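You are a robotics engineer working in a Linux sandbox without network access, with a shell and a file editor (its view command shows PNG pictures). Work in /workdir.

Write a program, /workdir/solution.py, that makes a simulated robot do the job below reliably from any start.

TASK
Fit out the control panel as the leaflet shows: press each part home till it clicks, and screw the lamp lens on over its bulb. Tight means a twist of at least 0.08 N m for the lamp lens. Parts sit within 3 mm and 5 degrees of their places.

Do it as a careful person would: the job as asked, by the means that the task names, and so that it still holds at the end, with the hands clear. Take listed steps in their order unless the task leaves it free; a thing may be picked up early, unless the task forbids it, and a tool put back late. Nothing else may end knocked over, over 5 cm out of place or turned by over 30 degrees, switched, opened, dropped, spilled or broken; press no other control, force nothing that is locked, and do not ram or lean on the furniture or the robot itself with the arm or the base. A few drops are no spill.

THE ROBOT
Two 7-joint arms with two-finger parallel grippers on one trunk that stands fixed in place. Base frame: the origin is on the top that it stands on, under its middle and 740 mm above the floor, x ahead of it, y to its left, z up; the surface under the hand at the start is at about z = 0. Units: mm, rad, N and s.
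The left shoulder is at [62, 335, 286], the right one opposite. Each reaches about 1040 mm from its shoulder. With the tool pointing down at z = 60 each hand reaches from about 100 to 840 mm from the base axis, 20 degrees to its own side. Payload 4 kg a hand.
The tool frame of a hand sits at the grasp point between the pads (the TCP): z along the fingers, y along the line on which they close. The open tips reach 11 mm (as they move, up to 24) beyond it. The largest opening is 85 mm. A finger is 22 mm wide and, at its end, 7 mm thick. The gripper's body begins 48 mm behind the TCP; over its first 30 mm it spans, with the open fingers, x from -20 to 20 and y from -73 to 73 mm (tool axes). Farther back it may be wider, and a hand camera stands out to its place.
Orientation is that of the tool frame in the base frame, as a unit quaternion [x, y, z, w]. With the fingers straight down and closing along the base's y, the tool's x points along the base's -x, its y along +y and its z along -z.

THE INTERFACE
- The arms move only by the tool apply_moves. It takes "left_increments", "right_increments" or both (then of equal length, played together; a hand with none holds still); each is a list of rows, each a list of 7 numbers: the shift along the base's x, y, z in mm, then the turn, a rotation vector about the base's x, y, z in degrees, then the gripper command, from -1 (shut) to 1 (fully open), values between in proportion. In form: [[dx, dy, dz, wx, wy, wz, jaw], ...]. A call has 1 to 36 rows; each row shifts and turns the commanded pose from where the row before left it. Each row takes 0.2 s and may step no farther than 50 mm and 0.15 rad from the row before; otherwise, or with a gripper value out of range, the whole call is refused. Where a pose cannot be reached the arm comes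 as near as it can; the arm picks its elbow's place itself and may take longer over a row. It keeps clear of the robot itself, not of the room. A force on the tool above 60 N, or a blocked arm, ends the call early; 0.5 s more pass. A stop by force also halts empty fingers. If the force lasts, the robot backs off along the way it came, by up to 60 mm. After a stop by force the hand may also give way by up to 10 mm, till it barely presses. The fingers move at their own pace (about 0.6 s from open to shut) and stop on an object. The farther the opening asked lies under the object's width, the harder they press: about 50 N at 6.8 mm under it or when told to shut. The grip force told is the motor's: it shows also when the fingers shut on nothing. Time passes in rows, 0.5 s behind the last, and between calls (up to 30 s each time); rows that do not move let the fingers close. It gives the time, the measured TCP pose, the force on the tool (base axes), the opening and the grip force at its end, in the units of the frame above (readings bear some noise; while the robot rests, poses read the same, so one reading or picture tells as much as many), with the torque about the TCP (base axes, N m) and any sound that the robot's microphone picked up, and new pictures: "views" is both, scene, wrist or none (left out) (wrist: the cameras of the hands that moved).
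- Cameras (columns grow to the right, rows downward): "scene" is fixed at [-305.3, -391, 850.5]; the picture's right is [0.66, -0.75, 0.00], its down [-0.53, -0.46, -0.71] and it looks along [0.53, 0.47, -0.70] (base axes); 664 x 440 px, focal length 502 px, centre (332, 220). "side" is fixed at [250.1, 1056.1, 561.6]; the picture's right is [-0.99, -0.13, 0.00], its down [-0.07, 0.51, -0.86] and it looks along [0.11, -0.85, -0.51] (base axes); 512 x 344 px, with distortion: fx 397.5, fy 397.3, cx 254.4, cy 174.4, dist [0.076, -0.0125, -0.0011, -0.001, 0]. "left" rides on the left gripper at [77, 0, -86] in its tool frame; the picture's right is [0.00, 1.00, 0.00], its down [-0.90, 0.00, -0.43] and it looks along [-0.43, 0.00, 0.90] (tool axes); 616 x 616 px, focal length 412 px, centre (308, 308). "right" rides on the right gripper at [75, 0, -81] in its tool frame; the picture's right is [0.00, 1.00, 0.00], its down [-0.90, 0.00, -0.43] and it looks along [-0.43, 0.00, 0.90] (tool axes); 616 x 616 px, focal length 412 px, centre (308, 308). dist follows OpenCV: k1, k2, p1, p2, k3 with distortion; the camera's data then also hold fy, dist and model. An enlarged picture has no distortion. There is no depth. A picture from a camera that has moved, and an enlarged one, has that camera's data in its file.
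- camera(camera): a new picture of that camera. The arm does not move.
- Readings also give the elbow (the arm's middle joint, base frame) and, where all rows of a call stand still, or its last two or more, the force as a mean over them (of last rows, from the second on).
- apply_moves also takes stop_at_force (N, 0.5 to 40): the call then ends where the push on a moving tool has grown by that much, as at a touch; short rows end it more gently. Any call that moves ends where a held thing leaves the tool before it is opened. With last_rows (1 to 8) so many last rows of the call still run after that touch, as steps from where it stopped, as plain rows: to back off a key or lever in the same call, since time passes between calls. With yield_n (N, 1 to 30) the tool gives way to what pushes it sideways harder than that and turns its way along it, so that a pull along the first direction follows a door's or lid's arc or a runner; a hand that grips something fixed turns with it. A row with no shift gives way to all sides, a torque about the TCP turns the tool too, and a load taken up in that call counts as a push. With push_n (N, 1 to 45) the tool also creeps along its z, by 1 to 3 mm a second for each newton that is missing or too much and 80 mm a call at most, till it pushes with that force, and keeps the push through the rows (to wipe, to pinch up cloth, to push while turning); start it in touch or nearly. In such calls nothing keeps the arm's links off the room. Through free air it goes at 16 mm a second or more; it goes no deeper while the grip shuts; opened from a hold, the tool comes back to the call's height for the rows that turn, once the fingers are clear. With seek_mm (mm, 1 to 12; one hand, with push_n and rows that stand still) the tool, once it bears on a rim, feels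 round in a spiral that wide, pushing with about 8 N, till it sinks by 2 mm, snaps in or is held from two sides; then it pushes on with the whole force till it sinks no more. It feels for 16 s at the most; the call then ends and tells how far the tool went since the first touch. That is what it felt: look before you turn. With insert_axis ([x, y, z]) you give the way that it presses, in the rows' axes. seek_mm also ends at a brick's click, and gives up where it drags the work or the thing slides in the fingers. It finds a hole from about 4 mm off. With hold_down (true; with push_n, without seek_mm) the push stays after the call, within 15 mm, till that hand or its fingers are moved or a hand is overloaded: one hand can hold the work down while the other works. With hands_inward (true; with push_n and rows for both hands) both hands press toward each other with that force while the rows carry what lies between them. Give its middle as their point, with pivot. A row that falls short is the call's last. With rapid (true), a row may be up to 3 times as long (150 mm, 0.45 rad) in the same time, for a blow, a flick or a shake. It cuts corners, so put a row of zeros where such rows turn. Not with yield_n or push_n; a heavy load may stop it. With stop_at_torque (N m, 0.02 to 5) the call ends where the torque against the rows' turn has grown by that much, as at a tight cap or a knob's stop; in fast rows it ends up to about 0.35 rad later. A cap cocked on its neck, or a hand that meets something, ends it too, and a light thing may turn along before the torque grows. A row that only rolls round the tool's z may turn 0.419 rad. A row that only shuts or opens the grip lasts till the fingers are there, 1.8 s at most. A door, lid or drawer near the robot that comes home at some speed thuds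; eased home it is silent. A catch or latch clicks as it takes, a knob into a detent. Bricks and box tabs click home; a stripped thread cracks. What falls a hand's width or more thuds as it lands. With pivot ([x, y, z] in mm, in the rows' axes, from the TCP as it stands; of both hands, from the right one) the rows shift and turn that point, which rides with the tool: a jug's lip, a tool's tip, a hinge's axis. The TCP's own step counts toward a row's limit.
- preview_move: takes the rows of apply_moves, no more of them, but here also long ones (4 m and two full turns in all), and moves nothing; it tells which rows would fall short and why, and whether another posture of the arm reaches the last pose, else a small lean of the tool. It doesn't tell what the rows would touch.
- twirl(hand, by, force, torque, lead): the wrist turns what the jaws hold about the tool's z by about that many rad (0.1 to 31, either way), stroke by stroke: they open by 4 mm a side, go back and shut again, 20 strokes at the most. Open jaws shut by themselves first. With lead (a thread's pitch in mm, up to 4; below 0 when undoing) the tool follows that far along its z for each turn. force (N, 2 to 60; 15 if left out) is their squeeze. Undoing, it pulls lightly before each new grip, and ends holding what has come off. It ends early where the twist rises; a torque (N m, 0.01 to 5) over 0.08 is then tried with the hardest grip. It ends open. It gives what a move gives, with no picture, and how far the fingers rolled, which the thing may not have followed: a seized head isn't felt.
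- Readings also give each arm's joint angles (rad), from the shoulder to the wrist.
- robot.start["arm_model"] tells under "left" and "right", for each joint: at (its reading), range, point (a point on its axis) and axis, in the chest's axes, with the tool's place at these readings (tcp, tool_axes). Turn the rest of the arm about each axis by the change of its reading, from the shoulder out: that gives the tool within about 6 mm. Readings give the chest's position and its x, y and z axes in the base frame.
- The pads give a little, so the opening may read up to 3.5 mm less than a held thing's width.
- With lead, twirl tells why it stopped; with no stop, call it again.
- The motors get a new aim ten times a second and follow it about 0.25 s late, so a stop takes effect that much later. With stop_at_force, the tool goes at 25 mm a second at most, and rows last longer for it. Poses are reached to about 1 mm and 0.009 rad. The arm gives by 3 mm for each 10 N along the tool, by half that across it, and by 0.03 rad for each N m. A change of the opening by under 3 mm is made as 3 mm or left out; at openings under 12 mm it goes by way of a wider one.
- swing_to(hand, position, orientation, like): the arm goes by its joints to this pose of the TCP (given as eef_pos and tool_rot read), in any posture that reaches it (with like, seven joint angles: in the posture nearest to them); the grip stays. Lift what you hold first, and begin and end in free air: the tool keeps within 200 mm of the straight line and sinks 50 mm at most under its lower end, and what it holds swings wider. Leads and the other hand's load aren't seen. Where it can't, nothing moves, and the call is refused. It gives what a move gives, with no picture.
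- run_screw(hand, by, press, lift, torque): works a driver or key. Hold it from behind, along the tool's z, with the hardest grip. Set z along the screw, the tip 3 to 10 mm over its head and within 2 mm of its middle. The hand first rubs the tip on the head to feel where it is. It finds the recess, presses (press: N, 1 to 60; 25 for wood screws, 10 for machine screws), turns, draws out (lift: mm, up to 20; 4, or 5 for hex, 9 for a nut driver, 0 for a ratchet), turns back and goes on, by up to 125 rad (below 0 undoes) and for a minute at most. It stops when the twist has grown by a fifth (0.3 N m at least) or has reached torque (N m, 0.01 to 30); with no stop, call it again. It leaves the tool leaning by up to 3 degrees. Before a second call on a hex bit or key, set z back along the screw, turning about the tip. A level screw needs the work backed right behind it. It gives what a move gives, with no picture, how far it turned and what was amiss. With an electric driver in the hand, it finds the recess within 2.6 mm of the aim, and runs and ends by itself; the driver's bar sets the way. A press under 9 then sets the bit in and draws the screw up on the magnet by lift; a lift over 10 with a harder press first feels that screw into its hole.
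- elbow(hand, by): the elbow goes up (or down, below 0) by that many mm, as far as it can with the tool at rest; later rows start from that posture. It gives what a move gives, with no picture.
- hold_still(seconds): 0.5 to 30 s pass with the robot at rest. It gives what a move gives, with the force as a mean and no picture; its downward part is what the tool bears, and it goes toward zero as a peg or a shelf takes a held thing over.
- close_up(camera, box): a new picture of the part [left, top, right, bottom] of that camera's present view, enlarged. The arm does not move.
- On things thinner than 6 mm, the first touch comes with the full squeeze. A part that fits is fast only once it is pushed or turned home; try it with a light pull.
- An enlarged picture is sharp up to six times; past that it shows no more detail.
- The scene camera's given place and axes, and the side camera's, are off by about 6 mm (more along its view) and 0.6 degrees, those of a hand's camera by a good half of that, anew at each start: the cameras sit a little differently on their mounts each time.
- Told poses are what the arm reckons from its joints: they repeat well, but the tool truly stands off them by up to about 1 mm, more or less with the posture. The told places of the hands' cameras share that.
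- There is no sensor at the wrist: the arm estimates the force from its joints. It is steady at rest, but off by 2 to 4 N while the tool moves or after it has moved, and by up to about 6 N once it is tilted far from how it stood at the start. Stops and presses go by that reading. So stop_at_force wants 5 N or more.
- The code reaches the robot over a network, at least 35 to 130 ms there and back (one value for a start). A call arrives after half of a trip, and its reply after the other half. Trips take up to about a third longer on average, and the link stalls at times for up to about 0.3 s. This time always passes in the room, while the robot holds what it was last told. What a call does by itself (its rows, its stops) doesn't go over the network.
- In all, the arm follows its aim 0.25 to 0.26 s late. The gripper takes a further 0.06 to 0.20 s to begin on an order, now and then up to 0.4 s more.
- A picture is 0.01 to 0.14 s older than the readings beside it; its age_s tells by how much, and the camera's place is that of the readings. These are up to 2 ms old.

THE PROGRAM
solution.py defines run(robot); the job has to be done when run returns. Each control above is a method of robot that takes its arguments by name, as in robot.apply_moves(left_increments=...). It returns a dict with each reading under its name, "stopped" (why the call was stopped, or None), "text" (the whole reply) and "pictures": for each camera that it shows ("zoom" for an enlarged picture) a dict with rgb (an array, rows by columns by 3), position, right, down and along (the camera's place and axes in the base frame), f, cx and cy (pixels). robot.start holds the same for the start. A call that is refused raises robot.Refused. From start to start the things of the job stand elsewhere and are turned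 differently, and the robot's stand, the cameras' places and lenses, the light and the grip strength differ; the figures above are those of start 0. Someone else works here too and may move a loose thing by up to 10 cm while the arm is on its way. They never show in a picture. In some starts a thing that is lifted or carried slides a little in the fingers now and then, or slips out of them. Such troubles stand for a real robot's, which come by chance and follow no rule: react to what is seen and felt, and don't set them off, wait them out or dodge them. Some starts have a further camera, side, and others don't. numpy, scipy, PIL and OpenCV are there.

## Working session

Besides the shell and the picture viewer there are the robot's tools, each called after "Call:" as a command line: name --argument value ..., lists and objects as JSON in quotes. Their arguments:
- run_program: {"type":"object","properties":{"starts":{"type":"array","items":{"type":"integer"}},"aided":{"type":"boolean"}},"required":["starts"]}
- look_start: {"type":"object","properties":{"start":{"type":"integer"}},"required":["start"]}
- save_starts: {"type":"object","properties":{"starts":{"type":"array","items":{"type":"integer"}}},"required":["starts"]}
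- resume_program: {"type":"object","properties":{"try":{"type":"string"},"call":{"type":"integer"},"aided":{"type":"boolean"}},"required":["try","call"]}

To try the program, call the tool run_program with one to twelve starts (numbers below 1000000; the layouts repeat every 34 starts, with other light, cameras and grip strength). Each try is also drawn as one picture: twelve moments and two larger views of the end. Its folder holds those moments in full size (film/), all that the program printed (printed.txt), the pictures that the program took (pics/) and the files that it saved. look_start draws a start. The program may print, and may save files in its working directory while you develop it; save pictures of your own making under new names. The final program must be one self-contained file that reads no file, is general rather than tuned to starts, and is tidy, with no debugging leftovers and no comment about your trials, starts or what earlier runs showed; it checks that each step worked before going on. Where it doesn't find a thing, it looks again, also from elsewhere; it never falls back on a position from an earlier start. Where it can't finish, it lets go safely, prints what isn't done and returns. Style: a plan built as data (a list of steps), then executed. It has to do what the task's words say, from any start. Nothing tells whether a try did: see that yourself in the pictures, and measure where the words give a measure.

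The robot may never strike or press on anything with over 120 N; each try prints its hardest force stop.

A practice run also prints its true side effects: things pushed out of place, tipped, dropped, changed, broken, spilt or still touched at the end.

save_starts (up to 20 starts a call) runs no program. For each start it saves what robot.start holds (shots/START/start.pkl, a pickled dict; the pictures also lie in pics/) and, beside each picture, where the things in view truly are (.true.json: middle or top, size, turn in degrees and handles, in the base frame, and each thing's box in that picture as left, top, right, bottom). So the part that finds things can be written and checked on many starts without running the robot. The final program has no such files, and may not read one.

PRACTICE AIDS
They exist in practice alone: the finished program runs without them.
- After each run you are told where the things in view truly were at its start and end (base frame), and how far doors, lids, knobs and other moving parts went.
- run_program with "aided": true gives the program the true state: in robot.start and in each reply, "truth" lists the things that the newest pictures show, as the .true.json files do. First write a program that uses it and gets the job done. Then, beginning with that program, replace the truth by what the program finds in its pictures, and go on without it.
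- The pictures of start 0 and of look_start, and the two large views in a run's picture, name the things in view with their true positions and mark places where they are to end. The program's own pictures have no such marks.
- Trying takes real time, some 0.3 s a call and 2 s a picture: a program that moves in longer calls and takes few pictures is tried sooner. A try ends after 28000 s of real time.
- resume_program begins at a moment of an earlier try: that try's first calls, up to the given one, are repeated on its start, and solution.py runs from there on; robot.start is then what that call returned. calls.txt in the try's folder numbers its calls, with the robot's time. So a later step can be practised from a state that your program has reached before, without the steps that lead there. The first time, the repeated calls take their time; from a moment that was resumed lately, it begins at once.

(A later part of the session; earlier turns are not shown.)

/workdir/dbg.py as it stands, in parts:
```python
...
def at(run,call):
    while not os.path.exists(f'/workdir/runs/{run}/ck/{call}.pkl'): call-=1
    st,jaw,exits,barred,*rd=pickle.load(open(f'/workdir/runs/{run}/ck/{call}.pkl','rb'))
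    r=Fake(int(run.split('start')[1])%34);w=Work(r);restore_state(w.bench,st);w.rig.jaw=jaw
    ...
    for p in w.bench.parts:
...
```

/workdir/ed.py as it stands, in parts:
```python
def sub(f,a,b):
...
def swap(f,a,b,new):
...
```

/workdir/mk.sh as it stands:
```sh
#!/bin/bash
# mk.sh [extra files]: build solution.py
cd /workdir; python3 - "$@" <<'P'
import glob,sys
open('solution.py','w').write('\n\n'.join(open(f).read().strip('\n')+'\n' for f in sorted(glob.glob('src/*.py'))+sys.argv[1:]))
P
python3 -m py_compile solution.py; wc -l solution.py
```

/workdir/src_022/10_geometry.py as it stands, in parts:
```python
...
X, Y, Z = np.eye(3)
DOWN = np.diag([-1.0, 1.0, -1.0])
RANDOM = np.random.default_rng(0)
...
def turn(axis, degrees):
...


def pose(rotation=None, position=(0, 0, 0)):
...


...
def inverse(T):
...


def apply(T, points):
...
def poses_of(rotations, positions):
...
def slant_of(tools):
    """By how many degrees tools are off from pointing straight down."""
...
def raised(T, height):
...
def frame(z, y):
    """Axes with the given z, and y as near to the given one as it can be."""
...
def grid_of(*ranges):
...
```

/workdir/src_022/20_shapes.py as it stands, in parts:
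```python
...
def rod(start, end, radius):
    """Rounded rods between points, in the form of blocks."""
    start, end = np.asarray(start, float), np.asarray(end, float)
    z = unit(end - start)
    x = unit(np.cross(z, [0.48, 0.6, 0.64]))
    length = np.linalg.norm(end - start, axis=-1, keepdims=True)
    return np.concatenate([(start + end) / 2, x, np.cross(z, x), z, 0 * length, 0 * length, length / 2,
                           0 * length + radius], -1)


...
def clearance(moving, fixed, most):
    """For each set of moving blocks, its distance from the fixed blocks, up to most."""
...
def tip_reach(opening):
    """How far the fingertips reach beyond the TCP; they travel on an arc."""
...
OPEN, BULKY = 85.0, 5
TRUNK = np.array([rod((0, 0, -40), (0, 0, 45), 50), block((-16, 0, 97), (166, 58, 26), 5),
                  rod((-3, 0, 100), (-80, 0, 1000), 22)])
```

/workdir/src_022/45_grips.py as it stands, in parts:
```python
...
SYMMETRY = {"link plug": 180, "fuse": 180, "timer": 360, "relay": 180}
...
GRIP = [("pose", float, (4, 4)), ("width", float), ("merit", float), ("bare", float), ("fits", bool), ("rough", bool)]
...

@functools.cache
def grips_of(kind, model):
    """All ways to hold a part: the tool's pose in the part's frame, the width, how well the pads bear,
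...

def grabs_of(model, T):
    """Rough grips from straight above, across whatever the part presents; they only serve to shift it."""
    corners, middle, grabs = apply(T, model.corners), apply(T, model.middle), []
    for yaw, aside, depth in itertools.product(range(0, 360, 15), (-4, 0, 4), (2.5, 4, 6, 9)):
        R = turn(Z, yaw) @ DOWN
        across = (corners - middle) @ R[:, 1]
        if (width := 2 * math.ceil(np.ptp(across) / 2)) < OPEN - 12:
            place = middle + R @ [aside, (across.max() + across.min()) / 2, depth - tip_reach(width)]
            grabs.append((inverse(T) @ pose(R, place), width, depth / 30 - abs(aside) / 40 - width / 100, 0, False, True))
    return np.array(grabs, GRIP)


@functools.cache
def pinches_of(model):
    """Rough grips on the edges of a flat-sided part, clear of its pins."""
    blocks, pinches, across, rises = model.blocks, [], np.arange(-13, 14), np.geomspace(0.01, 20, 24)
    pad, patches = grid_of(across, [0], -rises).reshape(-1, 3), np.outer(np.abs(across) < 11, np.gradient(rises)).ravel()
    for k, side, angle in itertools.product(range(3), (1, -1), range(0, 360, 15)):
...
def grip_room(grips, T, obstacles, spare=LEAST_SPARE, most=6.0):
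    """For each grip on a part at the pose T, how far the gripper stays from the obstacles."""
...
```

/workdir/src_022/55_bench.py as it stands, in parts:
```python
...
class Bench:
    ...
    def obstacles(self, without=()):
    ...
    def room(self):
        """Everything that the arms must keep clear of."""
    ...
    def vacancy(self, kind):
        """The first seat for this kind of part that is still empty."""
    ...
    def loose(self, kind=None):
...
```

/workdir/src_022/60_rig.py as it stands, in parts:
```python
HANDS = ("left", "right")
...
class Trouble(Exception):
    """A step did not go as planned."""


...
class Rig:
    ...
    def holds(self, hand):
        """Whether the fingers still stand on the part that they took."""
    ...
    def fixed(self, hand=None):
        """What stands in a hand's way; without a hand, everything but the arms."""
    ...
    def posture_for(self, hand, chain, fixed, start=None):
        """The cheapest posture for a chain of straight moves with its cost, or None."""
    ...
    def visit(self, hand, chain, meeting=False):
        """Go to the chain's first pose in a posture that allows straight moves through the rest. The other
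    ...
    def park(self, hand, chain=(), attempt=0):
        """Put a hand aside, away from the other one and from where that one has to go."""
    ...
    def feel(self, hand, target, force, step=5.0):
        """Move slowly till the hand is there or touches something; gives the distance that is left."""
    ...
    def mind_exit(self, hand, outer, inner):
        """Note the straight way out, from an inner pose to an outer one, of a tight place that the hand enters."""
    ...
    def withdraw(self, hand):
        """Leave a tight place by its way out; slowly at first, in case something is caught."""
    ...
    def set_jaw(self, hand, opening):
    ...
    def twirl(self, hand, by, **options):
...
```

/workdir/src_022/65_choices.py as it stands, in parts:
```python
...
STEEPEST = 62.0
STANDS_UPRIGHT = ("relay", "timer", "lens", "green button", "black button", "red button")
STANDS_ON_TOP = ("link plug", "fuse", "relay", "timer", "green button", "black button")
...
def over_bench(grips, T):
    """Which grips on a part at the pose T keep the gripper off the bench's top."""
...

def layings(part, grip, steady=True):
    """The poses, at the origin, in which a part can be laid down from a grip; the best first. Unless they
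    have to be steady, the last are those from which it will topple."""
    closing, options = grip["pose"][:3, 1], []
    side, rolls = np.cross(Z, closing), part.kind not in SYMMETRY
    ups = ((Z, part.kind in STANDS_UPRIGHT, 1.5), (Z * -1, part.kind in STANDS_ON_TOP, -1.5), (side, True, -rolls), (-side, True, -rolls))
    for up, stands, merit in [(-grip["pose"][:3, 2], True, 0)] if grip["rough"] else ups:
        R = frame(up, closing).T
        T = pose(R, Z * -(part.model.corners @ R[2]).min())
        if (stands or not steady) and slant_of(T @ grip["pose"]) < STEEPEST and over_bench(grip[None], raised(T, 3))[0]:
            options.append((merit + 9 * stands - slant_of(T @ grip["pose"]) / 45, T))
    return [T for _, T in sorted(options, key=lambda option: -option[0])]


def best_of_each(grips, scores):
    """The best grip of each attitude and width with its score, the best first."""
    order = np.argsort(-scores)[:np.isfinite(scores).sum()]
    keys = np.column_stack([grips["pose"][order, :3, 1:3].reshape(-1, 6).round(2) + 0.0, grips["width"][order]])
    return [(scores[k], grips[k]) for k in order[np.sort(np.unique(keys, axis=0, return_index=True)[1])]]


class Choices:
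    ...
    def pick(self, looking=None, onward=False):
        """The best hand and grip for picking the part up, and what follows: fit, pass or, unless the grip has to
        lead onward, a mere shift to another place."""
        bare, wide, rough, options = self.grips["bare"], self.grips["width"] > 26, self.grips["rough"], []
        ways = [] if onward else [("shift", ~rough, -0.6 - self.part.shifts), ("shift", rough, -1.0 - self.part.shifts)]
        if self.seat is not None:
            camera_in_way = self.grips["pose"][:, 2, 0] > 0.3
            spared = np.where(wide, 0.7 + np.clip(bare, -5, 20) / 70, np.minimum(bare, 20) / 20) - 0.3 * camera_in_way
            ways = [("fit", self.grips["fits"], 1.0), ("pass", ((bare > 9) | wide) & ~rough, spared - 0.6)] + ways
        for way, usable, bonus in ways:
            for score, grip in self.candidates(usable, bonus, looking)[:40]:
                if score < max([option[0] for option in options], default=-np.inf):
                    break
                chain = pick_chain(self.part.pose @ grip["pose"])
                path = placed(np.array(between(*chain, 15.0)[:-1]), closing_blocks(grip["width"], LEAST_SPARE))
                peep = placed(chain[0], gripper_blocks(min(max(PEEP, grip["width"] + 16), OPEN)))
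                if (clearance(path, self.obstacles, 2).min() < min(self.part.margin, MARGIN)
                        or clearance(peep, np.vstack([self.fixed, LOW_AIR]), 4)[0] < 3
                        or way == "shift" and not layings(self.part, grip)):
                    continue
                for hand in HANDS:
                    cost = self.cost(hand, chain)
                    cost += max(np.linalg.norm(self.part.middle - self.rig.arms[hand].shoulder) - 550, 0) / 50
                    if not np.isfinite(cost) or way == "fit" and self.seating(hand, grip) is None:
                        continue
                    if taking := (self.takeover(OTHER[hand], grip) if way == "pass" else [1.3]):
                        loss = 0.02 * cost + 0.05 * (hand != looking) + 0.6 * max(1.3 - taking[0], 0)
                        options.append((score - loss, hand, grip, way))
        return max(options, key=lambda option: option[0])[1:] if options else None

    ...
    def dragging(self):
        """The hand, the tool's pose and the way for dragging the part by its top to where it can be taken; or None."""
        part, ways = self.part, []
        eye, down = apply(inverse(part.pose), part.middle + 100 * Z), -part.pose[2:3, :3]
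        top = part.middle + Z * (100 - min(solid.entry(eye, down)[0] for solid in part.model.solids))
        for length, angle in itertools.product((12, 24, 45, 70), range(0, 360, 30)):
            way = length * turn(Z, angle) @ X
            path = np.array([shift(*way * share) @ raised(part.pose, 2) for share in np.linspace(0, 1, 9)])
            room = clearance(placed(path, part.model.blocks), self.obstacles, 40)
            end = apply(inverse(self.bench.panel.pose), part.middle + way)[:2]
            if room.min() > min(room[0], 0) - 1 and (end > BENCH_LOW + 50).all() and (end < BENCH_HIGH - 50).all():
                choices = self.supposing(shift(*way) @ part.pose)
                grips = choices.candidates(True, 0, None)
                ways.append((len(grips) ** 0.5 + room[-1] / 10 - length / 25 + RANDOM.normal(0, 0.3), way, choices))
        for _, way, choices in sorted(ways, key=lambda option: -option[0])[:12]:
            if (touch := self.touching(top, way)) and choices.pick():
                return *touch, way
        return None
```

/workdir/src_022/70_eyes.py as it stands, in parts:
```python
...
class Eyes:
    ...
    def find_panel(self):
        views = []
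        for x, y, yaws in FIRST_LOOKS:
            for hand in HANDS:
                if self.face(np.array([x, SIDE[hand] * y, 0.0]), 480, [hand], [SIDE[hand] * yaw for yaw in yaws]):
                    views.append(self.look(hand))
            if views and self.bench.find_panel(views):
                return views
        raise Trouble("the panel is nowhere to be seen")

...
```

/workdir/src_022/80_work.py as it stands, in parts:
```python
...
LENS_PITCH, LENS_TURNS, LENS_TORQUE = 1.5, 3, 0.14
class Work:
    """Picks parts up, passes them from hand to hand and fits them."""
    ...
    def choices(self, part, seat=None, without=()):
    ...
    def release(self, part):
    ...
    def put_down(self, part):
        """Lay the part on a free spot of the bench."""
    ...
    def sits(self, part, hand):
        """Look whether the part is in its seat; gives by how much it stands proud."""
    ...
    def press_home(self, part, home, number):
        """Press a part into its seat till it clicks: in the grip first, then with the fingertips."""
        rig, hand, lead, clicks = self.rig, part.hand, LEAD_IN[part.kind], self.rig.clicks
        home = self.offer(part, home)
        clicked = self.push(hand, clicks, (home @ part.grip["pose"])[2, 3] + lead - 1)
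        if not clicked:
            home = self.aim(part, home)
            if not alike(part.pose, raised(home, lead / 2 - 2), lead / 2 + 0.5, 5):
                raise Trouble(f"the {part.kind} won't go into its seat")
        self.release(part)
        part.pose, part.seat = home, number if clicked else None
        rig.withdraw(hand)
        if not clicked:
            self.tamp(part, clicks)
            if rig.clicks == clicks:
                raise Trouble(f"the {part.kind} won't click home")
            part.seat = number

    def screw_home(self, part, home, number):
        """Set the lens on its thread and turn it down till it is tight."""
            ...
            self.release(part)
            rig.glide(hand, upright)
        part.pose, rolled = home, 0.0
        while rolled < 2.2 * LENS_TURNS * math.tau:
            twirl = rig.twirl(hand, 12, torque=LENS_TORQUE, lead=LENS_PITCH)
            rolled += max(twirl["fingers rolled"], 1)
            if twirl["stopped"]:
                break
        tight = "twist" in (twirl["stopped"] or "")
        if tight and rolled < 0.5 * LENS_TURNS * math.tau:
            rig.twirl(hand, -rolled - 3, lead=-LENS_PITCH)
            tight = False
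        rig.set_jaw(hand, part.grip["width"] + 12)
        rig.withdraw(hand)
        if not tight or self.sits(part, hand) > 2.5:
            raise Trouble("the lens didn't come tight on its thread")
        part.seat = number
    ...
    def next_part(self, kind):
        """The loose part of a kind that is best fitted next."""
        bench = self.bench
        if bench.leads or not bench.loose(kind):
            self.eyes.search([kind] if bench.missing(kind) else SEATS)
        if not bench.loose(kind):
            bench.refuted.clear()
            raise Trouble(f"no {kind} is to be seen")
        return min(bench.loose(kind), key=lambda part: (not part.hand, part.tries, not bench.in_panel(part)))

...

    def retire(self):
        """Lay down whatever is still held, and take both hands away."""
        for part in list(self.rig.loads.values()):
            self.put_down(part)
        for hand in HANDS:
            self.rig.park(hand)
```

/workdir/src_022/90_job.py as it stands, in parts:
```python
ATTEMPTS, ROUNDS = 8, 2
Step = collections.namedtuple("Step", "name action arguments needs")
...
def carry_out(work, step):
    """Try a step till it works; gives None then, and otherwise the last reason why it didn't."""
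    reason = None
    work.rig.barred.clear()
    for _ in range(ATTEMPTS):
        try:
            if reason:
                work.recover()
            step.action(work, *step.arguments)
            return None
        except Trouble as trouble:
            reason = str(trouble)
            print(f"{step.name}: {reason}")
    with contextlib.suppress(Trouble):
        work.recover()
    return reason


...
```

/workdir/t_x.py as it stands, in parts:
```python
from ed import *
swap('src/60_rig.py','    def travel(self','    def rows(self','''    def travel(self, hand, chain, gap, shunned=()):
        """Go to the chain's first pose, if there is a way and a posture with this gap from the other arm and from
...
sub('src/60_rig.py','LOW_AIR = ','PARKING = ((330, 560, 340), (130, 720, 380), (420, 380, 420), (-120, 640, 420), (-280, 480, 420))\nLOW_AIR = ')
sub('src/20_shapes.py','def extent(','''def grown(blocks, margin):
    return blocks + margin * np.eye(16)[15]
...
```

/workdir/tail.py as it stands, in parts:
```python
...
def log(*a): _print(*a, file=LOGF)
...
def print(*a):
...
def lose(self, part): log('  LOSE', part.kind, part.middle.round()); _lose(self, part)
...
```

```bash
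cd /workdir && sed -n 255,300p runs/022_start28/log.txt | cut -c1-200; echo ...; sed -n 470,500p runs/022_start28/log.txt | cut -c1-200; echo; sed -n 566,585p runs/022_start32/log.txt | cut -c1-240
```

```text
  [246 430s] apply right d[0. 0. 0.] n8 jaw0 {'push_n': 20} -> [384.3 100.4  66.2] F[-5. -5. 18.] w18.1/58  
  [247 432s] apply right d[0. 0. 0.] n8 jaw0 {'push_n': 32} -> [385.7 100.4  64. ] F[-6. -8. 31.] w18.1/59  [('heard', 'snap')]
  [248 434s] apply right d[0. 0. 0.] n8 jaw0 {'push_n': 6} -> [385.6 100.3  64. ] F[-1. -0.  7.] w18.1/59  
  [249 436s] apply right d[0. 0. 0.] n1 jaw28  -> [385.7 100.2  64. ] F[ 0. -0. -0.] w27.5/0  
  [250 437s] apply right d[ 0.  0. 15.] n3 jaw28 {'stop_at_force': 25} -> [385.3 100.1  75.4] F[-0.  0. -0.] w27.5/0  
  [251 438s] apply right d[ 0.4  0.1 59.8] n2 jaw28  -> [385.5  99.8 135.4] F[ 1.  0. -0.] w27.5/0  
===== press in the timer cpu 53 call 251
 > pick_up timer [  32. -213.   23.] None
  [252 440s] apply right d[0. 0. 0.] n1 jaw60  -> [385.4 100.1 135. ] F[1. 0. 1.] w59.7/0  
  [253 443s] apply left d[  0.4 209.4 176.5] n7 jaw63  -> [330.4 559.9 340.3] F[-2.  1. -0.] w62.9/0  
  [254 445s] apply left d[-0.4  0.1 -0.3] n1 jaw63  -> [330.2 559.9 340. ] F[-2.  1. -0.] w62.9/0  
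!!! press in the timer: the right hand finds no way to [ -68. -155.   92.]
 > pick_up timer [  32. -213.   23.] None
  [256 450s] apply left d[0. 0. 0.] n1 jaw60  -> [329.6 560.7 340.1] F[-2.  1.  0.] w59.7/0  
  [257 456s] apply right d[ -55.4 -660.   205. ] n18 jaw60  -> [ 329.4 -560.9  340.3] F[ 0. -1. -0.] w59.7/0  
  [258 458s] apply right d[ 0.6  0.9 -0.3] n1 jaw60  -> [ 330.2 -560.3  340.4] F[-0. -1. -0.] w59.7/0  
!!! press in the timer: the left hand finds no way to [ -68. -155.   92.]
 > pick_up timer [  32. -213.   23.] None
  [260 467s] swing left   -> [204.9 103.4 170.1] F[1. 1. 0.] w59.7/0  
  [261 470s] swing left   -> [  23.5 -205.9  106.2] F[-0.  1.  0.] w59.7/0  
  view 39 left [  32. -213.   23.]
  inspect timer v[39] trust 1.42 share 0.92 moved [-0.   0.  -0.9] turned 2.1 TRUTH off [ 0.3 -0.   0.4] tilt 91/90 
  [264 474s] apply left d[-3.3 -1.1 -0.7] n1 jaw60  -> [  20.4 -207.2  106.5] F[-1.  0. -0.] w59.7/0  
  [265 477s] apply left d[ 16.9  -8.5 -67.9] n15 jaw60 {'stop_at_force': 9} -> [  37.  -216.3   38.2] F[-1.  1.  2.] w59.7/0  
  [266 479s] apply left d[0. 0. 0.] n1 jaw0  -> [  37.1 -216.3   38.9] F[-2.  1.  1.] w44.0/59  
  grasp timer left w44 merit 0.95 fits False slant 16 None
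  [267 480s] apply left d[-3.6  1.9 14.4] n3 jaw0 {'stop_at_force': 25} -> [  33.7 -214.2   53.5] F[-1.  0. -1.] w44.0/58  
  [268 481s] apply left d[-13.2   6.6  52.5] n2 jaw0  -> [  19.9 -208.   105.7] F[-0. -0. -1.] w44.0/58  
 > pass_over timer [  15. -205.   89.] left
  [269 485s] swing left   -> [302.2 130.7 250.2] F[-1.  0. -1.] w44.0/58  
  [270 488s] swing left   -> [ 261.  -300.7  114.3] F[-1.  0. -0.] w44.0/59  
  [271 490s] apply right d[0. 0. 0.] n1 jaw74  -> [ 330.2 -560.4  340.3] F[-0. -1. -0.] w73.7/0  
  [272 493s] apply right d[ -69.7  183.  -187. ] n14 jaw74  -> [ 260.1 -376.3  152. ] F[-1. -0. -0.] w73.7/0  
  view 40 left [ 261. -316.  106.]
  view 41 right [ 261. -316.  105.]
  inspect_held timer v[40, 41] trust 1.15 share 0.86 moved [0.1 0.7 0.1] turned 1.4 TRUTH off [-0.2  1.  -0.1] tilt 51/52 
  [277 497s] apply right d[0. 0. 0.] n1 jaw53  -> [ 260.1 -376.2  152.1] F[-1. -0. -0.] w52.9/0  
  [278 498s] apply right d[ 0.8  5.4 -1.2] n1 jaw53  -> [ 261.1 -371.1  151.1] F[ 1.  0. -1.] w52.9/0  
  [279 501s] apply right d[ -0.3  35.1 -28.5] n10 jaw53 {'stop_at_force': 9} -> [ 260.9 -335.9  122.1] F[ 1. -1. -0.] w52.9/0  
  [280 502s] apply right d[0. 0. 0.] n1 jaw0  -> [ 261.3 -336.1  122.5] F[ 1. -1.  0.] w44.0/59  
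  grasp timer right w44 merit 1.00 fits True slant 51 None
  [281 503s] apply left d[0. 0. 0.] n1 jaw53  -> [ 260.4 -300.5  115.7] F[-0. -0.  1.] w52.9/0  
  [282 504s] apply left d[-0.1  5.8 13.8] n3 jaw53 {'stop_at_force': 25} -> [ 260.5 -294.4  128.5] F[-0. -0. -1.] w52.9/0  
  [283 506s] apply left d[-0.4 20.5 50.6] n2 jaw53  -> [ 260.1 -274.   180. ] F[-1.  0.  0.] w52.9/0  
  [284 511s] apply left d[ 69.9 834.  160. ] n22 jaw53  -> [329.4 560.8 340. ] F[ 0. -0.  0.] w52.9/0  
  [285 516s] apply right d[ 47.5 331.3  23.8] n25 jaw0  -> [308.2  -3.5 147.1] F[ 0. -2. -1.] w44.0/58  
...
  [432 765s] apply left d[0. 0. 0.] n1 jaw0  -> [ 134.5 -280.7  109.1] F[0. 0. 1.] w0.0/47  
  [433 768s] apply left d[  0.3   0.1 -54. ] n11 jaw0 {'stop_at_force': 10} -> [ 134.9 -281.1   54.9] F[-0.  0.  2.] w0.0/48  
  [434 770s] apply left d[ -0.1   0.5 -19.8] n10 jaw0 {'stop_at_force': 6} -> [ 134.2 -282.3   39.1] F[-1.  1.  7.] w0.0/50  
  [435 777s] apply left d[35.  60.6  0. ] n31 jaw0 {'push_n': 8} -> [ 169.3 -223.1   25.4] F[-2. -3.  7.] w0.0/47  
  [436 778s] apply left d[ 0.  0. 15.] n3 jaw0 {'stop_at_force': 25} -> [ 170.7 -220.8   35.6] F[ 0. -0.  0.] w0.0/48  
  [437 780s] apply left d[-1.4 -2.3 73.5] n2 jaw0  -> [ 168.9 -223.6  109.4] F[0. 1. 1.] w0.0/48  
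 > pick_up bulb [ 156. -236.    7.] None
  [438 781s] apply left d[0. 0. 0.] n1 jaw58  -> [ 169.  -223.   108.4] F[-0. -0.  1.] w58.1/0  
  [439 786s] swing right   -> [ 330.3 -560.2  340.1] F[-0.  0. -0.] w36.7/0  
  [440 789s] swing left   -> [ 243.1 -311.6  458.6] F[-1.  0. -0.] w58.1/0  
  [441 795s] swing left   -> [ 171.  -254.5   97.8] F[ 0.  0. -0.] w58.1/0  
  view 57 left [ 156. -236.    7.]
  LOSE bulb [ 156. -236.    7.]
  inspect bulb v[57] trust -0.79 share 0.03 moved [ 4.4  4.7 10.5] turned 122.3 TRUTH off [22.9 43.5  0.1] tilt 89/90 RAISED
!!! press in the bulb: the bulb isn't where it was
  [445 806s] apply left d[158.8 814.4 242.4] n22 jaw58  -> [329.9 560.2 339.1] F[-1.  0.  1.] w58.1/0  
  [446 812s] apply right d[ -28.6  325.1 -153.3] n25 jaw37  -> [ 302.7 -235.2  187.3] F[-1. -1. -1.] w36.7/0  
  [447 813s] apply right d[0. 0. 0.] n1 jaw85  -> [ 303.  -234.9  187.6] F[-2. -1. -0.] w85.3/0  
  view 58 right None
  [450 819s] swing right   -> [ 330.1 -560.1  339.8] F[-1. -1.  0.] w85.3/0  
  [451 822s] swing left   -> [450.9 139.7 435.5] F[-2.  2. -0.] w58.1/0  
  [452 825s] swing left   -> [ 156.4 -224.5  238.5] F[-1. -0.  1.] w58.1/0  
  [453 826s] apply left d[0. 0. 0.] n1 jaw85  -> [ 156.5 -224.3  239.3] F[-1.  0.  1.] w85.3/0  
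  view 59 left None
  [456 832s] apply left d[173.5 784.3 100.8] n21 jaw85  -> [331.9 559.2 339.3] F[-0. -2. -1.] w85.3/0  
  [457 836s] apply right d[ -72.   427.5 -153. ] n12 jaw85  -> [ 258.7 -133.4  187.1] F[-1. -1.  0.] w85.3/0  
  view 60 right None
  find_parts v58-60 1s bulb [ 132. -280.   10.] 1.19 MISSING [] FAINT []
 > pick_up bulb [ 132. -280.   10.] None
  [460 840s] apply right d[0. 0. 0.] n1 jaw58  -> [ 257.8 -132.8  186.8] F[ 0. -2.  1.] w58.1/0  
  [461 842s] swing right   -> [ 183.6 -192.5  230. ] F[-1. -1. -1.] w58.1/0  

===== press in the black button cpu 87 call 519
 > pick_up black button [ 138. -328.    8.] None
  [520 1014s] swing right   -> [ 329.9 -559.8  340.2] F[ 0.  2. -3.] w37.2/0  
  [521 1019s] apply left d[-169.1 -883.9 -242.5] n24 jaw58  -> [ 161.9 -323.1   96.6] F[-2. -2.  0.] w58.0/0  
  view 66 left [ 138. -328.    8.]
  inspect black button v[66] trust 1.06 share 0.96 moved [ 0.2 -0.2 -0.5] turned 0.5 TRUTH off [-0.5  0.2  0.1] tilt 0/0 
  [524 1023s] apply left d[-0.1 -5.2 -0.2] n2 jaw58  -> [ 162.2 -328.    96.8] F[-2. -2. -0.] w57.5/0  
  [525 1024s] apply left d[0. 0. 0.] n1 jaw36  -> [ 163.  -327.3   96.9] F[-2. -0. -1.] w36.0/0  
  [526 1027s] apply left d[-18.8  -0.5 -68.1] n15 jaw36 {'stop_at_force': 9} -> [ 148.5 -327.1   49.1] F[-2. -1. -0.] w36.0/0  [('left hand out of reach, approached as far as the arm can', "row 12 (row 12: the arm would meet the robot's bod
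   JOINTS [ 1.22  1.17 -0.3   0.77  0.02  1.27 -1.36] [ 1.35 -0.65  1.33  1.67  0.63  1.63 -1.6 ]
  grasp black button left w27 merit 0.51 fits True slant 15 RAISED
!!! press in the black button: the left hand met something on its way to the black button
  [528 1030s] apply left d[ 3.9  0.  14.5] n3 jaw36 {'stop_at_force': 25} -> [ 152.4 -327.5   63.6] F[ 1. -1. -1.] w36.0/0  
  [529 1031s] apply left d[ 8.9  0.3 33.1] n1 jaw36  -> [ 161.7 -326.5   95.8] F[-1. -2. -2.] w35.6/0  
 > pick_up black button [ 138. -328.    8.] None
  [530 1033s] apply left d[0. 0. 0.] n1 jaw58  -> [ 161.3 -326.3   97.1] F[-0.  0. -1.] w58.0/0  
  [531 1034s] apply left d[19.4 22.8 -5.1] n5 jaw58  -> [ 180.9 -303.7   92.2] F[-2. -3.  0.] w58.0/0  
  view 67 left [ 138. -328.    8.]
  inspect black button v[67] trust 0.94 share 0.95 moved [0.3 0.2 0.6] turned 0.2 TRUTH off [-1.  -0.1  0.1] tilt 0/0 
  [534 1037s] apply left d[-0.7  0.2  0.3] n1 jaw58  -> [ 179.9 -303.    91.6] F[-2. -1. -0.] w58.0/0  
```

```bash
cd /workdir && awk '/press in the bulb cpu/,/screw on/' runs/022_start28/log.txt | grep -v "swing\|view \|jaw[0-9]*  -> " | cut -c1-190 | head -50; cat src/35_colours.py | head -60
```

```text
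===== press in the bulb cpu 74 call 423
 > pick_up bulb [ 128. -285.    8.] None
  inspect bulb v[55] trust 1.22 share 0.93 moved [0.3 0.6 0.8] turned 7.4 TRUTH off [-1.2  0.1  0.1] tilt 89/90 
  inspect bulb v[55, 56] trust 1.28 share 0.96 moved [0.6 0.4 1.7] turned 0.4 TRUTH off [-1.1  0.   0.1] tilt 89/90 
 > make_room bulb [ 128. -285.    7.] None
 > drag bulb [ 128. -285.    7.] None
  [433 768s] apply left d[  0.3   0.1 -54. ] n11 jaw0 {'stop_at_force': 10} -> [ 134.9 -281.1   54.9] F[-0.  0.  2.] w0.0/48  
  [434 770s] apply left d[ -0.1   0.5 -19.8] n10 jaw0 {'stop_at_force': 6} -> [ 134.2 -282.3   39.1] F[-1.  1.  7.] w0.0/50  
  [435 777s] apply left d[35.  60.6  0. ] n31 jaw0 {'push_n': 8} -> [ 169.3 -223.1   25.4] F[-2. -3.  7.] w0.0/47  
  [436 778s] apply left d[ 0.  0. 15.] n3 jaw0 {'stop_at_force': 25} -> [ 170.7 -220.8   35.6] F[ 0. -0.  0.] w0.0/48  
 > pick_up bulb [ 156. -236.    7.] None
  LOSE bulb [ 156. -236.    7.]
  inspect bulb v[57] trust -0.79 share 0.03 moved [ 4.4  4.7 10.5] turned 122.3 TRUTH off [22.9 43.5  0.1] tilt 89/90 RAISED
!!! press in the bulb: the bulb isn't where it was
  find_parts v58-60 1s bulb [ 132. -280.   10.] 1.19 MISSING [] FAINT []
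 > pick_up bulb [ 132. -280.   10.] None
  inspect bulb v[61] trust 1.08 share 0.95 moved [ 0.3 -0.4 -2.2] turned 0.9 TRUTH off [-1.6  0.8  0.2] tilt 89/90 
  inspect bulb v[61, 62] trust 1.30 share 0.97 moved [ 0.2 -0.1  0.2] turned 0.3 TRUTH off [-1.5  0.6  0.1] tilt 89/90 
 > make_room bulb [ 132. -279.    7.] None
 > drag bulb [ 132. -279.    7.] None
  [472 870s] apply right d[  0.2   0.2 -54.2] n11 jaw0 {'stop_at_force': 10} -> [ 138.4 -275.1   55.7] F[-0. -1.  0.] w0.0/47  
  [473 872s] apply right d[ -0.    0.1 -20.6] n11 jaw0 {'stop_at_force': 6} -> [ 138.1 -275.1   39.4] F[-1. -2.  2.] w0.0/49 stopped in row 11 (right hand): TOUCH; the commanded pose now  
  [474 878s] apply right d[22.5 39.   0. ] n23 jaw0 {'push_n': 8} -> [ 158.8 -237.1   25.8] F[-3. -5.  7.] w0.0/48  
  [475 879s] apply right d[ 0.  0. 15.] n3 jaw0 {'stop_at_force': 25} -> [ 160.7 -234.8   38.8] F[-1. -1. -1.] w0.0/47  
 > pick_up bulb [ 150. -248.    7.] None
  inspect bulb v[63] trust 1.01 share 0.80 moved [-19.6 -21.6   7.8] turned 62.4 TRUTH off [-7.2  9.5  5. ] tilt 31/90 
  inspect bulb v[63, 64] trust 1.28 share 0.96 moved [ 3.9 -7.7 -8.3] turned 64.5 TRUTH off [-0.7  0.2  0. ] tilt 90/90 
 > make_room bulb [ 133. -276.    7.] None
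 > drag bulb [ 133. -276.    7.] None
  [490 910s] apply left d[  0.1  -0.4 -54.5] n11 jaw0 {'stop_at_force': 10} -> [ 139.9 -272.9   54. ] F[0. 1. 2.] w0.0/35  
  [491 912s] apply left d[  0.2   0.4 -19. ] n10 jaw0 {'stop_at_force': 6} -> [ 139.8 -273.2   39.2] F[0. 1. 2.] w0.0/36 stopped in row 10 (left hand): TOUCH; the commanded pose now l 
  [492 918s] apply left d[22.5 39.   0. ] n23 jaw0 {'push_n': 8} -> [ 160.7 -236.2   25.4] F[-3. -5.  8.] w0.0/35  
  [493 919s] apply left d[ 0.  0. 15.] n3 jaw0 {'stop_at_force': 25} -> [ 161.5 -232.7   35.8] F[-0. -0. -1.] w0.0/36  
 > pick_up bulb [ 151. -245.    7.] None
  inspect bulb v[65] trust 1.22 share 0.93 moved [-14.4 -27.2   1.3] turned 1.0 TRUTH off [-1.  -0.1  0. ] tilt 89/90 
  inspect bulb v[65, 66] trust 1.21 share 0.94 moved [0.1 0.  0.1] turned 0.1 TRUTH off [-0.9 -0.   0.1] tilt 89/90 
  [509 954s] apply right d[-45.2  49.8 -64.8] n19 jaw26 {'stop_at_force': 9} -> [ 146.  -284.    27.4] F[ 0. -1. -1.] w25.9/0  
  grasp bulb right w14 merit 0.31 fits False slant 46 None
  [511 957s] apply right d[ 7.2 -8.1 10.4] n3 jaw0 {'stop_at_force': 25} -> [ 153.5 -292.4   38.4] F[-1. -0. -1.] w13.5/58  
 > pass_over bulb [ 181. -323.   71.] right
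 > put_down bulb [ 181. -323.   71.] right
  [515 968s] apply right d[-39.5 -39.6 -55.9] n16 jaw0 {'stop_at_force': 8} -> [ 372.4 -406.5   36.2] F[-0. -2. -0.] w13.5/58  
  [516 970s] apply right d[-4.3 -4.3 -9.6] n6 jaw0 {'stop_at_force': 6} -> [ 370.  -409.5   28.5] F[-0. -2.  1.] w13.5/59 stopped in row 6 (right hand): TOUCH; the commanded pose now l 
  [518 972s] apply right d[ 7.4  7.4 10.7] n3 jaw24 {'stop_at_force': 25} -> [ 377.2 -402.2   39.4] F[ 0. -2. -1.] w24.3/0  
 > pick_up bulb [ 360. -420.    8.] None
  inspect bulb v[67] trust 1.22 share 0.93 moved [0.4 1.2 0.2] turned 0.5 TRUTH off [-0.8 -0.5  0. ] tilt 90/90 
  [526 984s] apply right d[ -0.9   0.2 -70.2] n15 jaw25 {'stop_at_force': 9} -> [ 374.5 -402.9   26.9] F[-1. -1.  2.] w25.1/0  
  grasp bulb right w9 merit 0.23 fits False slant 1 None
  [528 986s] apply right d[ 0.1  0.1 15. ] n3 jaw0 {'stop_at_force': 25} -> [ 374.4 -403.5   42. ] F[ 0. -0. -0.] w8.9/59  
 > pass_over bulb [ 360. -417.   78.] right
# Per material, lit from above: log(red / green), log(green / blue), the spread of both, how far gloss
# may scale them, and the range of log brightness beside the bench's wood.
COLOURS = {
    "wood": (0.21, 0.25, 0.05, (0.55, 1.3), (-1.2, 0.1)),
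    "pine": (0.2, 0.26, 0.045, (0.7, 1.2), (0.2, 0.6)),
    "grey": (0.0, 0.0, 0.04, (1, 1), (0.15, 0.65)),
    "white": (0.01, 0.0, 0.04, (1, 1), (0.6, 1.2)),
    "porcelain": (0.03, 0.04, 0.04, (0.0, 1.3), (0.55, 1.2)),
    "beige": (0.09, 0.17, 0.04, (0.65, 1.2), (0.45, 1.1)),
    "dial": (0.03, 0.07, 0.04, (0.0, 1.3), (0.4, 1.1)),
    "dark": (0.03, 0.01, 0.05, (0, 1.5), (-0.9, 0.05)),
    "metal": (0.01, -0.01, 0.05, (1, 1), (-0.1, 1.1)),
    "green": (-0.65, 0.5, 0.1, (0.4, 1.3), (-0.3, 0.4)),
    "blue": (-0.6, -0.44, 0.11, (0.35, 1.5), (-0.1, 0.5)),
    "red": (1.1, 0.1, 0.1, (0.4, 1.3), (-0.4, 0.4)),
    "maroon": (0.9, 0.1, 0.12, (0.35, 1.4), (-0.6, 0.3)),
    "orange": (0.46, 0.95, 0.11, (0.45, 1.5), (-0.1, 0.6)),
    "brass": (0.18, 0.6, 0.07, (0.65, 1.4), (-0.1, 1.0)),
    "paper": (0.02, 0.04, 0.045, (0.5, 1.5), (-0.1, 0.9)),
}
MATERIALS = list(COLOURS)
UNKNOWN = len(MATERIALS)
# Per slope of a face (down, sideways, slanted, up, any, any in a hand): how much darker it is, and how much
# the wood tints it.
SHADES = (((-1.2, -0.5), (0.3, 1.2)), ((-0.9, -0.25), (0.1, 0.9)), ((-0.5, 0.0), (0.0, 0.4)), ((0, 0), (0, 0)),
          ((-1.0, 0.0), (0.0, 0.9)), ((-2.0, 0.7), (0.0, 1.4)))
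UP, ANY_SLOPE, IN_HAND = 3, 4, 5
SLOPES = (-0.3, 0.3, 0.75)
GLARE = 0.85
TINT = np.array([0.09, 0.12])
HUES, LIGHTS = 0.25 * np.sinh((np.arange(44) - 20) / 8), np.arange(32) / 10 - 1.8


def tone_index(a, b, light):
    a, b = (np.clip(np.arcsinh(v * 4) * 8 + 20.5, 0, len(HUES) - 1).astype(np.int32) for v in (a, b))
    return (a * len(HUES) + b) * len(LIGHTS) + np.clip(light * 10 + 18.5, 0, len(LIGHTS) - 1).astype(np.int32)


def suitability():
    """How well each tone suits each material under each shade, from 0 to 1."""
    hues = np.stack(np.meshgrid(HUES, HUES, indexing="ij"), -1)[:, :, None]
    table = []
    for (a, b, spread, gloss, bright), (darker, tinted) in itertools.product(COLOURS.values(), SHADES):
        kinds = [s * np.array([a, b]) + t * TINT for s in np.linspace(*gloss, 14) for t in np.linspace(*tinted, 4)]
        miss = ((hues - kinds) ** 2).sum(-1).min(-1, keepdims=True)
        if bright[1] > 1:
            miss = np.minimum(miss, (hues ** 2).sum(-1) + (LIGHTS < GLARE))
        miss = miss / spread ** 2 + (LIGHTS - np.clip(LIGHTS, *np.add(bright, darker))) ** 2 / 0.12 ** 2
        table.append((1 + miss.ravel() / 6) ** -3)
    return np.array(table, np.float32).reshape(UNKNOWN, len(SHADES), -1)


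SUITS = suitability()
FAVOUR = np.log(SUITS + 0.06)
```

```bash
cd /workdir && for f in runs/0{19,20,21,22}*/log.txt; do echo -n "$(echo $f | cut -d/ -f2) "; grep "twirl" $f | sed -E "s/.*'fingers rolled', ([-0-9.]+).*/\1/" | tr '\n' ' '; grep "sits lens" $f | sed -E 's/.*(trust.*share [0-9.]+).* ([-0-9.A-Z]+)$/\1 \2/' | tr '\n' ' '; echo; done; grep -B12 -A8 twirl runs/022_start31/log.txt | cut -c1-330 | tail -24
```

```text
019_start10 12.008 6.667 trust 1.36 share 0.96 -0.6 
019_start11 
019_start13 12.008 6.144 trust 1.35 share 0.96 -0.9 
019_start3 12.008 6.615 trust 1.34 share 0.96 0.2 
019_start5 12.008 6.37 trust 1.32 share 0.94 0.3 
019_start6 12.008 6.231 trust 1.23 share 0.91 -0.0 
019_start7 12.008 6.964 trust 1.31 share 0.94 -0.2 
019_start8 12.008 6.318 trust 1.34 share 0.95 0.3 
020_start11 12.008 6.702 trust 1.26 share 0.95 0.0 
020_start12 12.008 6.493 trust 1.21 share 0.96 -0.1 
020_start13 12.008 6.318 trust 1.23 share 0.96 -0.6 
020_start14 12.008 6.44 trust 1.22 share 0.94 -0.1 
020_start15 12.008 6.667 trust 1.33 share 0.96 0.3 
020_start16 12.008 6.667 trust 1.31 share 0.94 0.3 
020_start17 12.008 6.388 trust 1.35 share 0.95 -0.1 
020_start9 12.008 6.475 trust 1.29 share 0.96 -0.6 
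021_start18 12.008 6.667 trust 1.33 share 0.94 0.4 
021_start19 12.008 6.388 trust 1.34 share 0.92 1.5 
021_start20 12.008 6.144 trust 1.24 share 0.96 -0.9 
021_start21 12.008 6.632 trust 1.34 share 0.96 0.8 
021_start23 12.008 6.685 trust 1.34 share 0.96 -0.1 
021_start24 12.008 6.144 trust 1.31 share 0.96 0.3 
021_start25 
021_start26 12.008 6.72 trust 1.24 share 0.93 0.4 
022_start18 11.17 7.313 trust 1.33 share 0.93 -0.5 
022_start25 12.008 6.685 trust 1.33 share 0.96 0.3 
022_start27 12.008 6.562 trust 1.29 share 0.91 1.8 
022_start28 12.008 6.44 trust 1.29 share 0.96 0.0 
022_start29 12.008 6.44 trust 1.29 share 0.94 0.3 
022_start30 12.008 6.493 trust 1.19 share 0.94 -0.3 
022_start31 12.008 6.388 trust 1.32 share 0.94 0.4 
022_start32 12.008 6.545 trust 1.30 share 0.95 0.8 
  [546 958s] apply right d[0. 0. 0.] n1 jaw0  -> [400.9 275.7 115.9] F[-1. -1.  1.] w28.8/45  
  grasp lens right w29 merit 0.88 fits True slant 45 None
  [547 959s] apply left d[0. 0. 0.] n1 jaw38  -> [400.5 299.8 115.3] F[-2. -1.  0.] w38.4/0  
  [548 960s] apply left d[ 0.1 10.6 10.6] n3 jaw38 {'stop_at_force': 25} -> [400.2 310.1 126. ] F[-2. -1. -1.] w38.4/0  
  [549 961s] apply left d[ 0.7 39.3 38.7] n2 jaw38  -> [401.  349.5 164.6] F[-1. -0. -1.] w38.4/0  
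  [550 965s] apply right d[-156.6  -74.    25.7] n14 jaw0  -> [243.9 201.9 141.1] F[ 2. -1.  1.] w28.8/45  
  [551 966s] apply right d[  0.3   0.1 -47.5] n2 jaw0  -> [245.  202.   92.8] F[ 2. -1.  2.] w28.8/45  
  view 79 right [245. 202.  56.]
  inspect_held lens v[79] trust 1.12 share 0.89 moved [-0.   0.9 -0.5] turned 0.6 TRUTH off [ 0.6  0.6 -1.3] tilt 1/1 
  aim lens shift [-0.   0.2 -0.4] tool [244.2 201.2  54.7] slant 0
  [554 968s] apply right d[-0.4 -0.8 -7.5] n1 jaw0  -> [244.  200.6  85.5] F[ 1. -2.  2.] w28.8/45  
  [555 972s] apply right d[  0.2   0.6 -33.8] n17 jaw0 {'stop_at_force': 10} -> [244.1 201.9  58.9] F[1. 1. 4.] w28.8/44 stopped in row 17 (right hand): TOUCH; the commanded pose now  
  [556 1029s] twirl right  {'by': 12, 'force': 15, 'torque': 0.14, 'lead': 1.5} -> [244.  201.7  55.8] F[ 1. -2.  1.] w42.8/0  [('fingers rolled', 12.008), ('strokes', 5)]
  [557 1069s] twirl right  {'by': 12, 'force': 15, 'torque': 0.14, 'lead': 1.5} -> [243.8 201.7  54.3] F[ 0. -0.  2.] w43.6/0 the twist at the wrist rose to the torque asked for [('fingers rolled', 6.388), ('strokes', 4)]
  [558 1071s] apply right d[0. 0. 0.] n1 jaw41  -> [243.8 201.7  54.3] F[ 0. -0.  2.] w40.8/0  
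  [559 1072s] apply right d[ 0.  0. 15.] n3 jaw41 {'stop_at_force': 25} -> [243.7 201.3  69.4] F[-0. -1.  1.] w40.8/0  
  [560 1073s] apply right d[ 0.1  0.4 72.2] n2 jaw41  -> [244.3 201.9 142.2] F[ 0.  0. -0.] w40.8/0  
  [561 1074s] apply right d[0. 0. 0.] n1 jaw58  -> [244.3 202.  140.9] F[0. 0. 0.] w57.6/0  
  view 80 right [244. 202.  45.]
  sits lens v[80] trust 1.32 share 0.94 moved [-0.1 -0.   0.1] turned 0.3 TRUTH off [ 0.2 -0.1 -0.8] tilt 0/0 0.4
===== press in the green button cpu 91 call 563
 > pick_up green button [ 219. -171.    8.] None
```

```bash
cd /workdir && python3 - <<'E'
from ed import *
swap('src/45_grips.py','def grabs_of(','@functools.cache\ndef pinches_of','''def grabs_of(model, T):
    """Rough grips with level pads, across whatever the part presents; they only serve to shift it."""
    corners, middle, batches = apply(T, model.corners), apply(T, model.middle), []
    offsets = grid_of((-8, -4, 0, 4, 8), [0], (2.5, 4, 6, 9)).reshape(-1, 3)
    for yaw, lean in itertools.product(range(0, 360, 15), (0, 20, -20, 35, -35)):
        R = turn(Z, yaw) @ turn(Y, lean) @ DOWN
        across = (corners - middle) @ R[:, 1]
        if (width := 2 * math.ceil(np.ptp(across) / 2)) < OPEN - 12:
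            places = middle + (offsets + [0, (across.max() + across.min()) / 2, -tip_reach(width)]) @ R.T
            batch = np.zeros(len(offsets), GRIP)
            batch["pose"], batch["width"], batch["rough"] = inverse(T) @ poses_of([R] * len(offsets), places), width, True
            batch["merit"] = offsets[:, 2] / 30 - np.abs(offsets[:, 0]) / 40 - width / 100 - abs(lean) / 200
            batches.append(batch)
    return np.concatenate(batches)


''')
swap('src/65_choices.py','def layings(','def best_of_each','''def layings(part, grip, steady=True):
    """The poses, at the origin, in which a part can be laid down from a grip; the best first. Unless they
    have to be steady, the last are those from which it will topple."""
    closing, back, options = grip["pose"][:3, 1], -grip["pose"][:3, 2], []
    rolls = part.kind not in SYMMETRY
    sides = [back * [1, 1, 0] + 0.01 * np.cross(Z, closing) + 1e-4 * X] if rolls else [X, Y]
    ups = [(Z, part.kind in STANDS_UPRIGHT, 1.5), (-Z, part.kind in STANDS_ON_TOP, -1.5), (back, grip["rough"], -3)]
    for up, stands, merit in ups + [(s * side, True, -rolls) for side in sides for s in (1, -1)]:
        R = frame(up, closing + 1e-3 * SKEW).T
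        T = pose(R, Z * -(part.model.corners @ R[2]).min())
        if (stands or not steady) and slant_of(T @ grip["pose"]) < STEEPEST and over_bench(grip[None], raised(T, 3))[0]:
            options.append((merit + 9 * stands - slant_of(T @ grip["pose"]) / 45, T))
    return [T for _, T in sorted(options, key=lambda option: -option[0])]


''')
sub('src/10_geometry.py','DOWN = np','SKEW = np.array([0.48, 0.6, 0.64])\nDOWN = np')
sub('src/20_shapes.py','[0.48, 0.6, 0.64]','SKEW')
sub('src/40_models.py','[0.48, 0.6, 0.64]','SKEW')
sub('src/65_choices.py','''                ways.append((len(grips) ** 0.5 + room[-1] / 10 - length / 25 + RANDOM.normal(0, 0.3), way, choices))''',
'''                rolling = (part.kind not in SYMMETRY) * abs(way @ np.cross(Z, part.pose[:3, 2]))
                ways.append((len(grips) ** 0.5 + room[-1] / 10 - length / 25 - rolling / 5 + RANDOM.normal(0, 0.3), way, choices))''')
swap('src/80_work.py','''        tight = "twist" in''','''        part.seat = number

    def make_room''','''        tight = "twist" in (twirl["stopped"] or "") and rolled > 0.75 * LENS_TURNS * math.tau
        if not tight:
            rig.twirl(hand, -min(rolled, LENS_TURNS * math.tau) - 3, lead=-LENS_PITCH)
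        rig.set_jaw(hand, part.grip["width"] + 12)
        rig.withdraw(hand)
        if not tight or self.sits(part, hand) > 0.8 * LENS_TURNS * LENS_PITCH:
            raise Trouble("the lens didn't come tight on its thread")
''')
sub('src/60_rig.py','''    """A step did not go as planned."""
''','''    """A step did not go as planned; the cost is how much of the patience for that step it uses up."""

    cost = 1


class Missing(Trouble):
    """A thing is nowhere to be seen."""

    cost = 5
''')
sub('src/80_work.py','raise Trouble(f"no {kind} is to be seen")','raise Missing(f"no {kind} is to be seen")')
sub('src/70_eyes.py','raise Trouble("the panel is nowhere','raise Missing("the panel is nowhere')
sub('src/90_job.py','ATTEMPTS, ROUNDS = 8, 2','PATIENCE, ROUNDS = 12, 2')
sub('src/90_job.py','''    reason = None
    work.rig.barred.clear()
    for _ in range(ATTEMPTS):''','''    reason, patience = None, PATIENCE
    work.rig.barred.clear()
    while patience > 0:''')
sub('src/90_job.py','''            reason = str(trouble)
''','''            reason, patience = str(trouble), patience - trouble.cost
''')
swap('src/80_work.py','    def retire(',None,'''    def retire(self):
        """Lay down whatever is still held, if need be right where it is, and take both hands away."""
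        rig = self.rig
        for hand, part in list(rig.loads.items()):
            try:
                self.put_down(part)
            except Trouble:
                if not rig.holds(hand):
                    raise
                tool = rig.tool(hand)
                rig.mind_exit(hand, tool, raised(tool, -1))
                rig.feel(hand, raised(tool, -tool[2, 3]), 8, 2 + tool[2, 3] / 36)
                rig.withdraw(self.release(part))
        for hand in HANDS:
            rig.park(hand)
''')
E
./mk.sh tail.py; python3 t25.py; cat > t28.py <<'E'
exec(open('/workdir/dbg.py').read())
import time
for run,call,kind in (('022_start28',431,'bulb'),('022_start28',470,'bulb'),('021_start18',650,'bulb'),('021_start20',256,'fuse'),('021_start21',97,'link plug')):
    w=at(run,call)
    for p in w.bench.loose(kind):
            t=time.time();c=w.choices(p,w.bench.vacancy(kind));r=c.pick()
            print(run,call,p.middle.round(),len(c.grips),r and (r[0],r[2],r[1]['width'],round(r[1]['merit'],2),r[1]['rough'],grip_room(r[1][None],p.pose,c.obstacles).round(1),slant_of(p.pose@r[1]['pose']).round(),[slant_of(T@r[1]['pose']).round() for T in layings(p,r[1])]),round(time.time()-t,1))
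E
python3 t28.py
```

```text
2599 solution.py
17.3 [286.2 -47.3  18.1]
021_start25 77 0.8 1408 1.08 None 1.3
021_start25 77 0.1 1408 0.0 ('right', 'shift', 36.0, -0.22, True, array([0.7]), 11.0, array([-0. ,  7.2, 18. ])) 0.2
16.0 [284.7 -43.4  18.1]
021_start25 200 0.8 1408 1.2 ('right', 'shift', 36.0, -0.3, True, array([0.9]), 3.0, array([-2.4,  8.9, 18. ])) 1.5
14.6 [284.  -43.8  17.7]
021_start25 250 0.8 1408 1.06 None 1.3
021_start25 250 0.1 1408 0.0 None 0.1
021_start25 250 -0.6 1408 0.0 ('right', 'shift', 36.0, -0.26, True, array([-0.1]), 11.0, array([-0. ,  7.8, 18. ])) 0.2
16.1 [195.8 421.6  16.1]
021_start18 211 0.8 1046 0.8 ('left', 'shift', 28.0, -0.09, True, array([6.]), 23.0, array([-0.,  2., 14.])) 1.2
13.5 [197.5 424.1  13.5]
021_start18 289 0.8 1046 0.81 ('right', 'shift', 28.0, -0.19, True, array([6.]), 17.0, array([ 1.3,  4.9, 14. ])) 1.2
022_start28 431 [ 128. -285.    7.] 55260 ('left', 'shift', 26.0, -0.38, True, array([4.9]), 20.0, [7.0, 0.0]) 0.3
022_start28 470 [ 132. -279.    7.] 55260 ('left', 'shift', 24.0, -0.36, True, array([6.]), 20.0, [12.0, 0.0]) 0.3
021_start18 650 [321.   4.   7.] 55260 ('left', 'shift', 26.0, -0.33, True, array([3.2]), 0.0, [1.0, 0.0]) 0.2
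021_start20 256 [ 61. 233.  11.] 26646 ('right', 'shift', 28.0, -0.19, True, array([6.]), 19.0, [15.0, 0.0]) 1.1
021_start21 97 [186. 516.   7.] 30102 ('left', 'shift', 19.0, -0.11, True, array([6.]), 15.0, [15.0, 0.0]) 1.0
021_start21 97 [179. 382.   7.] 30102 ('left', 'pass', 38.0, 0.38, False, array([3.5]), 32.0, [30.0]) 0.1
```

```bash
cd /workdir && sed -i 's/self.candidates(usable, bonus, looking)\[:40\]/self.candidates(usable, bonus, looking)[:100]/' src/65_choices.py && head -5 runs/022_start27/calls.txt && grep -c snap runs/022_start27/calls.txt; for f in runs/0{19,20,21,22}*/log.txt; do grep -H "has left" $f | cut -c6-100; done; cat > x_drop.py <<'E'
_plan2 = plan
def plan():
    return [s for s in _plan2() if 'button' in s.name or 'survey' in s.name or 'clear' in s.name]
DROPPED = collections.Counter()
_offer = Work.offer
def offer(self, part, home):
    if DROPPED[part.kind] < 2:
        DROPPED[part.kind] += 1
        rig, hand = self.rig, part.hand
        spots = apply(self.bench.panel.pose, grid_of(range(-180, 160, 20), range(-420, 421, 20), [0]).reshape(-1, 3))
        free = clearance(rod(spots, spots + 80 * Z, 1)[:, None], np.vstack([self.bench.obstacles(), TRUNK, rig.columns]), 110)
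        done = False
        for k in np.argsort(-free + RANDOM.uniform(0, 20, len(free)))[:25]:
            for yaw in RANDOM.permutation(range(0, 360, 45)):
                R = turn(Z, yaw) @ turn(Y, 100 if DROPPED[part.kind] == 1 else 75) @ DOWN
                tool = pose(R, spots[k] + Z * 150)
                if R[2, 0] > 0 and rig.posture_for(hand, [tool], rig.fixed()):
                    try: rig.visit(hand, [tool]); done = True; break
                    except Trouble: pass
            if done: break
        log('  TEST DROP', part.kind, done, part.middle.round())
        rig.set_jaw(hand, 85)
        rig.loads.pop(hand); part.hand = None; self.bench.lose(part)
        raise Trouble('test drop')
    return _offer(self, part, home)
Work.offer = offer
E
./mk.sh tail.py x_drop.py
```

```text
1 7.4 s apply_moves
2 10.7 s apply_moves
3 11.8 s hold_still
4 11.8 s close_up
5 16.0 s apply_moves
0
020_start11/log.txt:!!! press in fuse 1 of 3: the fuse has left the left hand
020_start11/log.txt:!!! press in fuse 2 of 3: the fuse has left the left hand
020_start12/log.txt:!!! press in fuse 1 of 3: the fuse has left the left hand
020_start12/log.txt:!!! press in relay 2 of 3: the relay has left the right hand
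021_start19/log.txt:!!! press in relay 3 of 3: the relay has left the right hand
022_start30/log.txt:!!! press in fuse 3 of 3: the fuse has left the left hand
022_start30/log.txt:!!! press in relay 1 of 3: the relay has left the left hand
2627 solution.py
```

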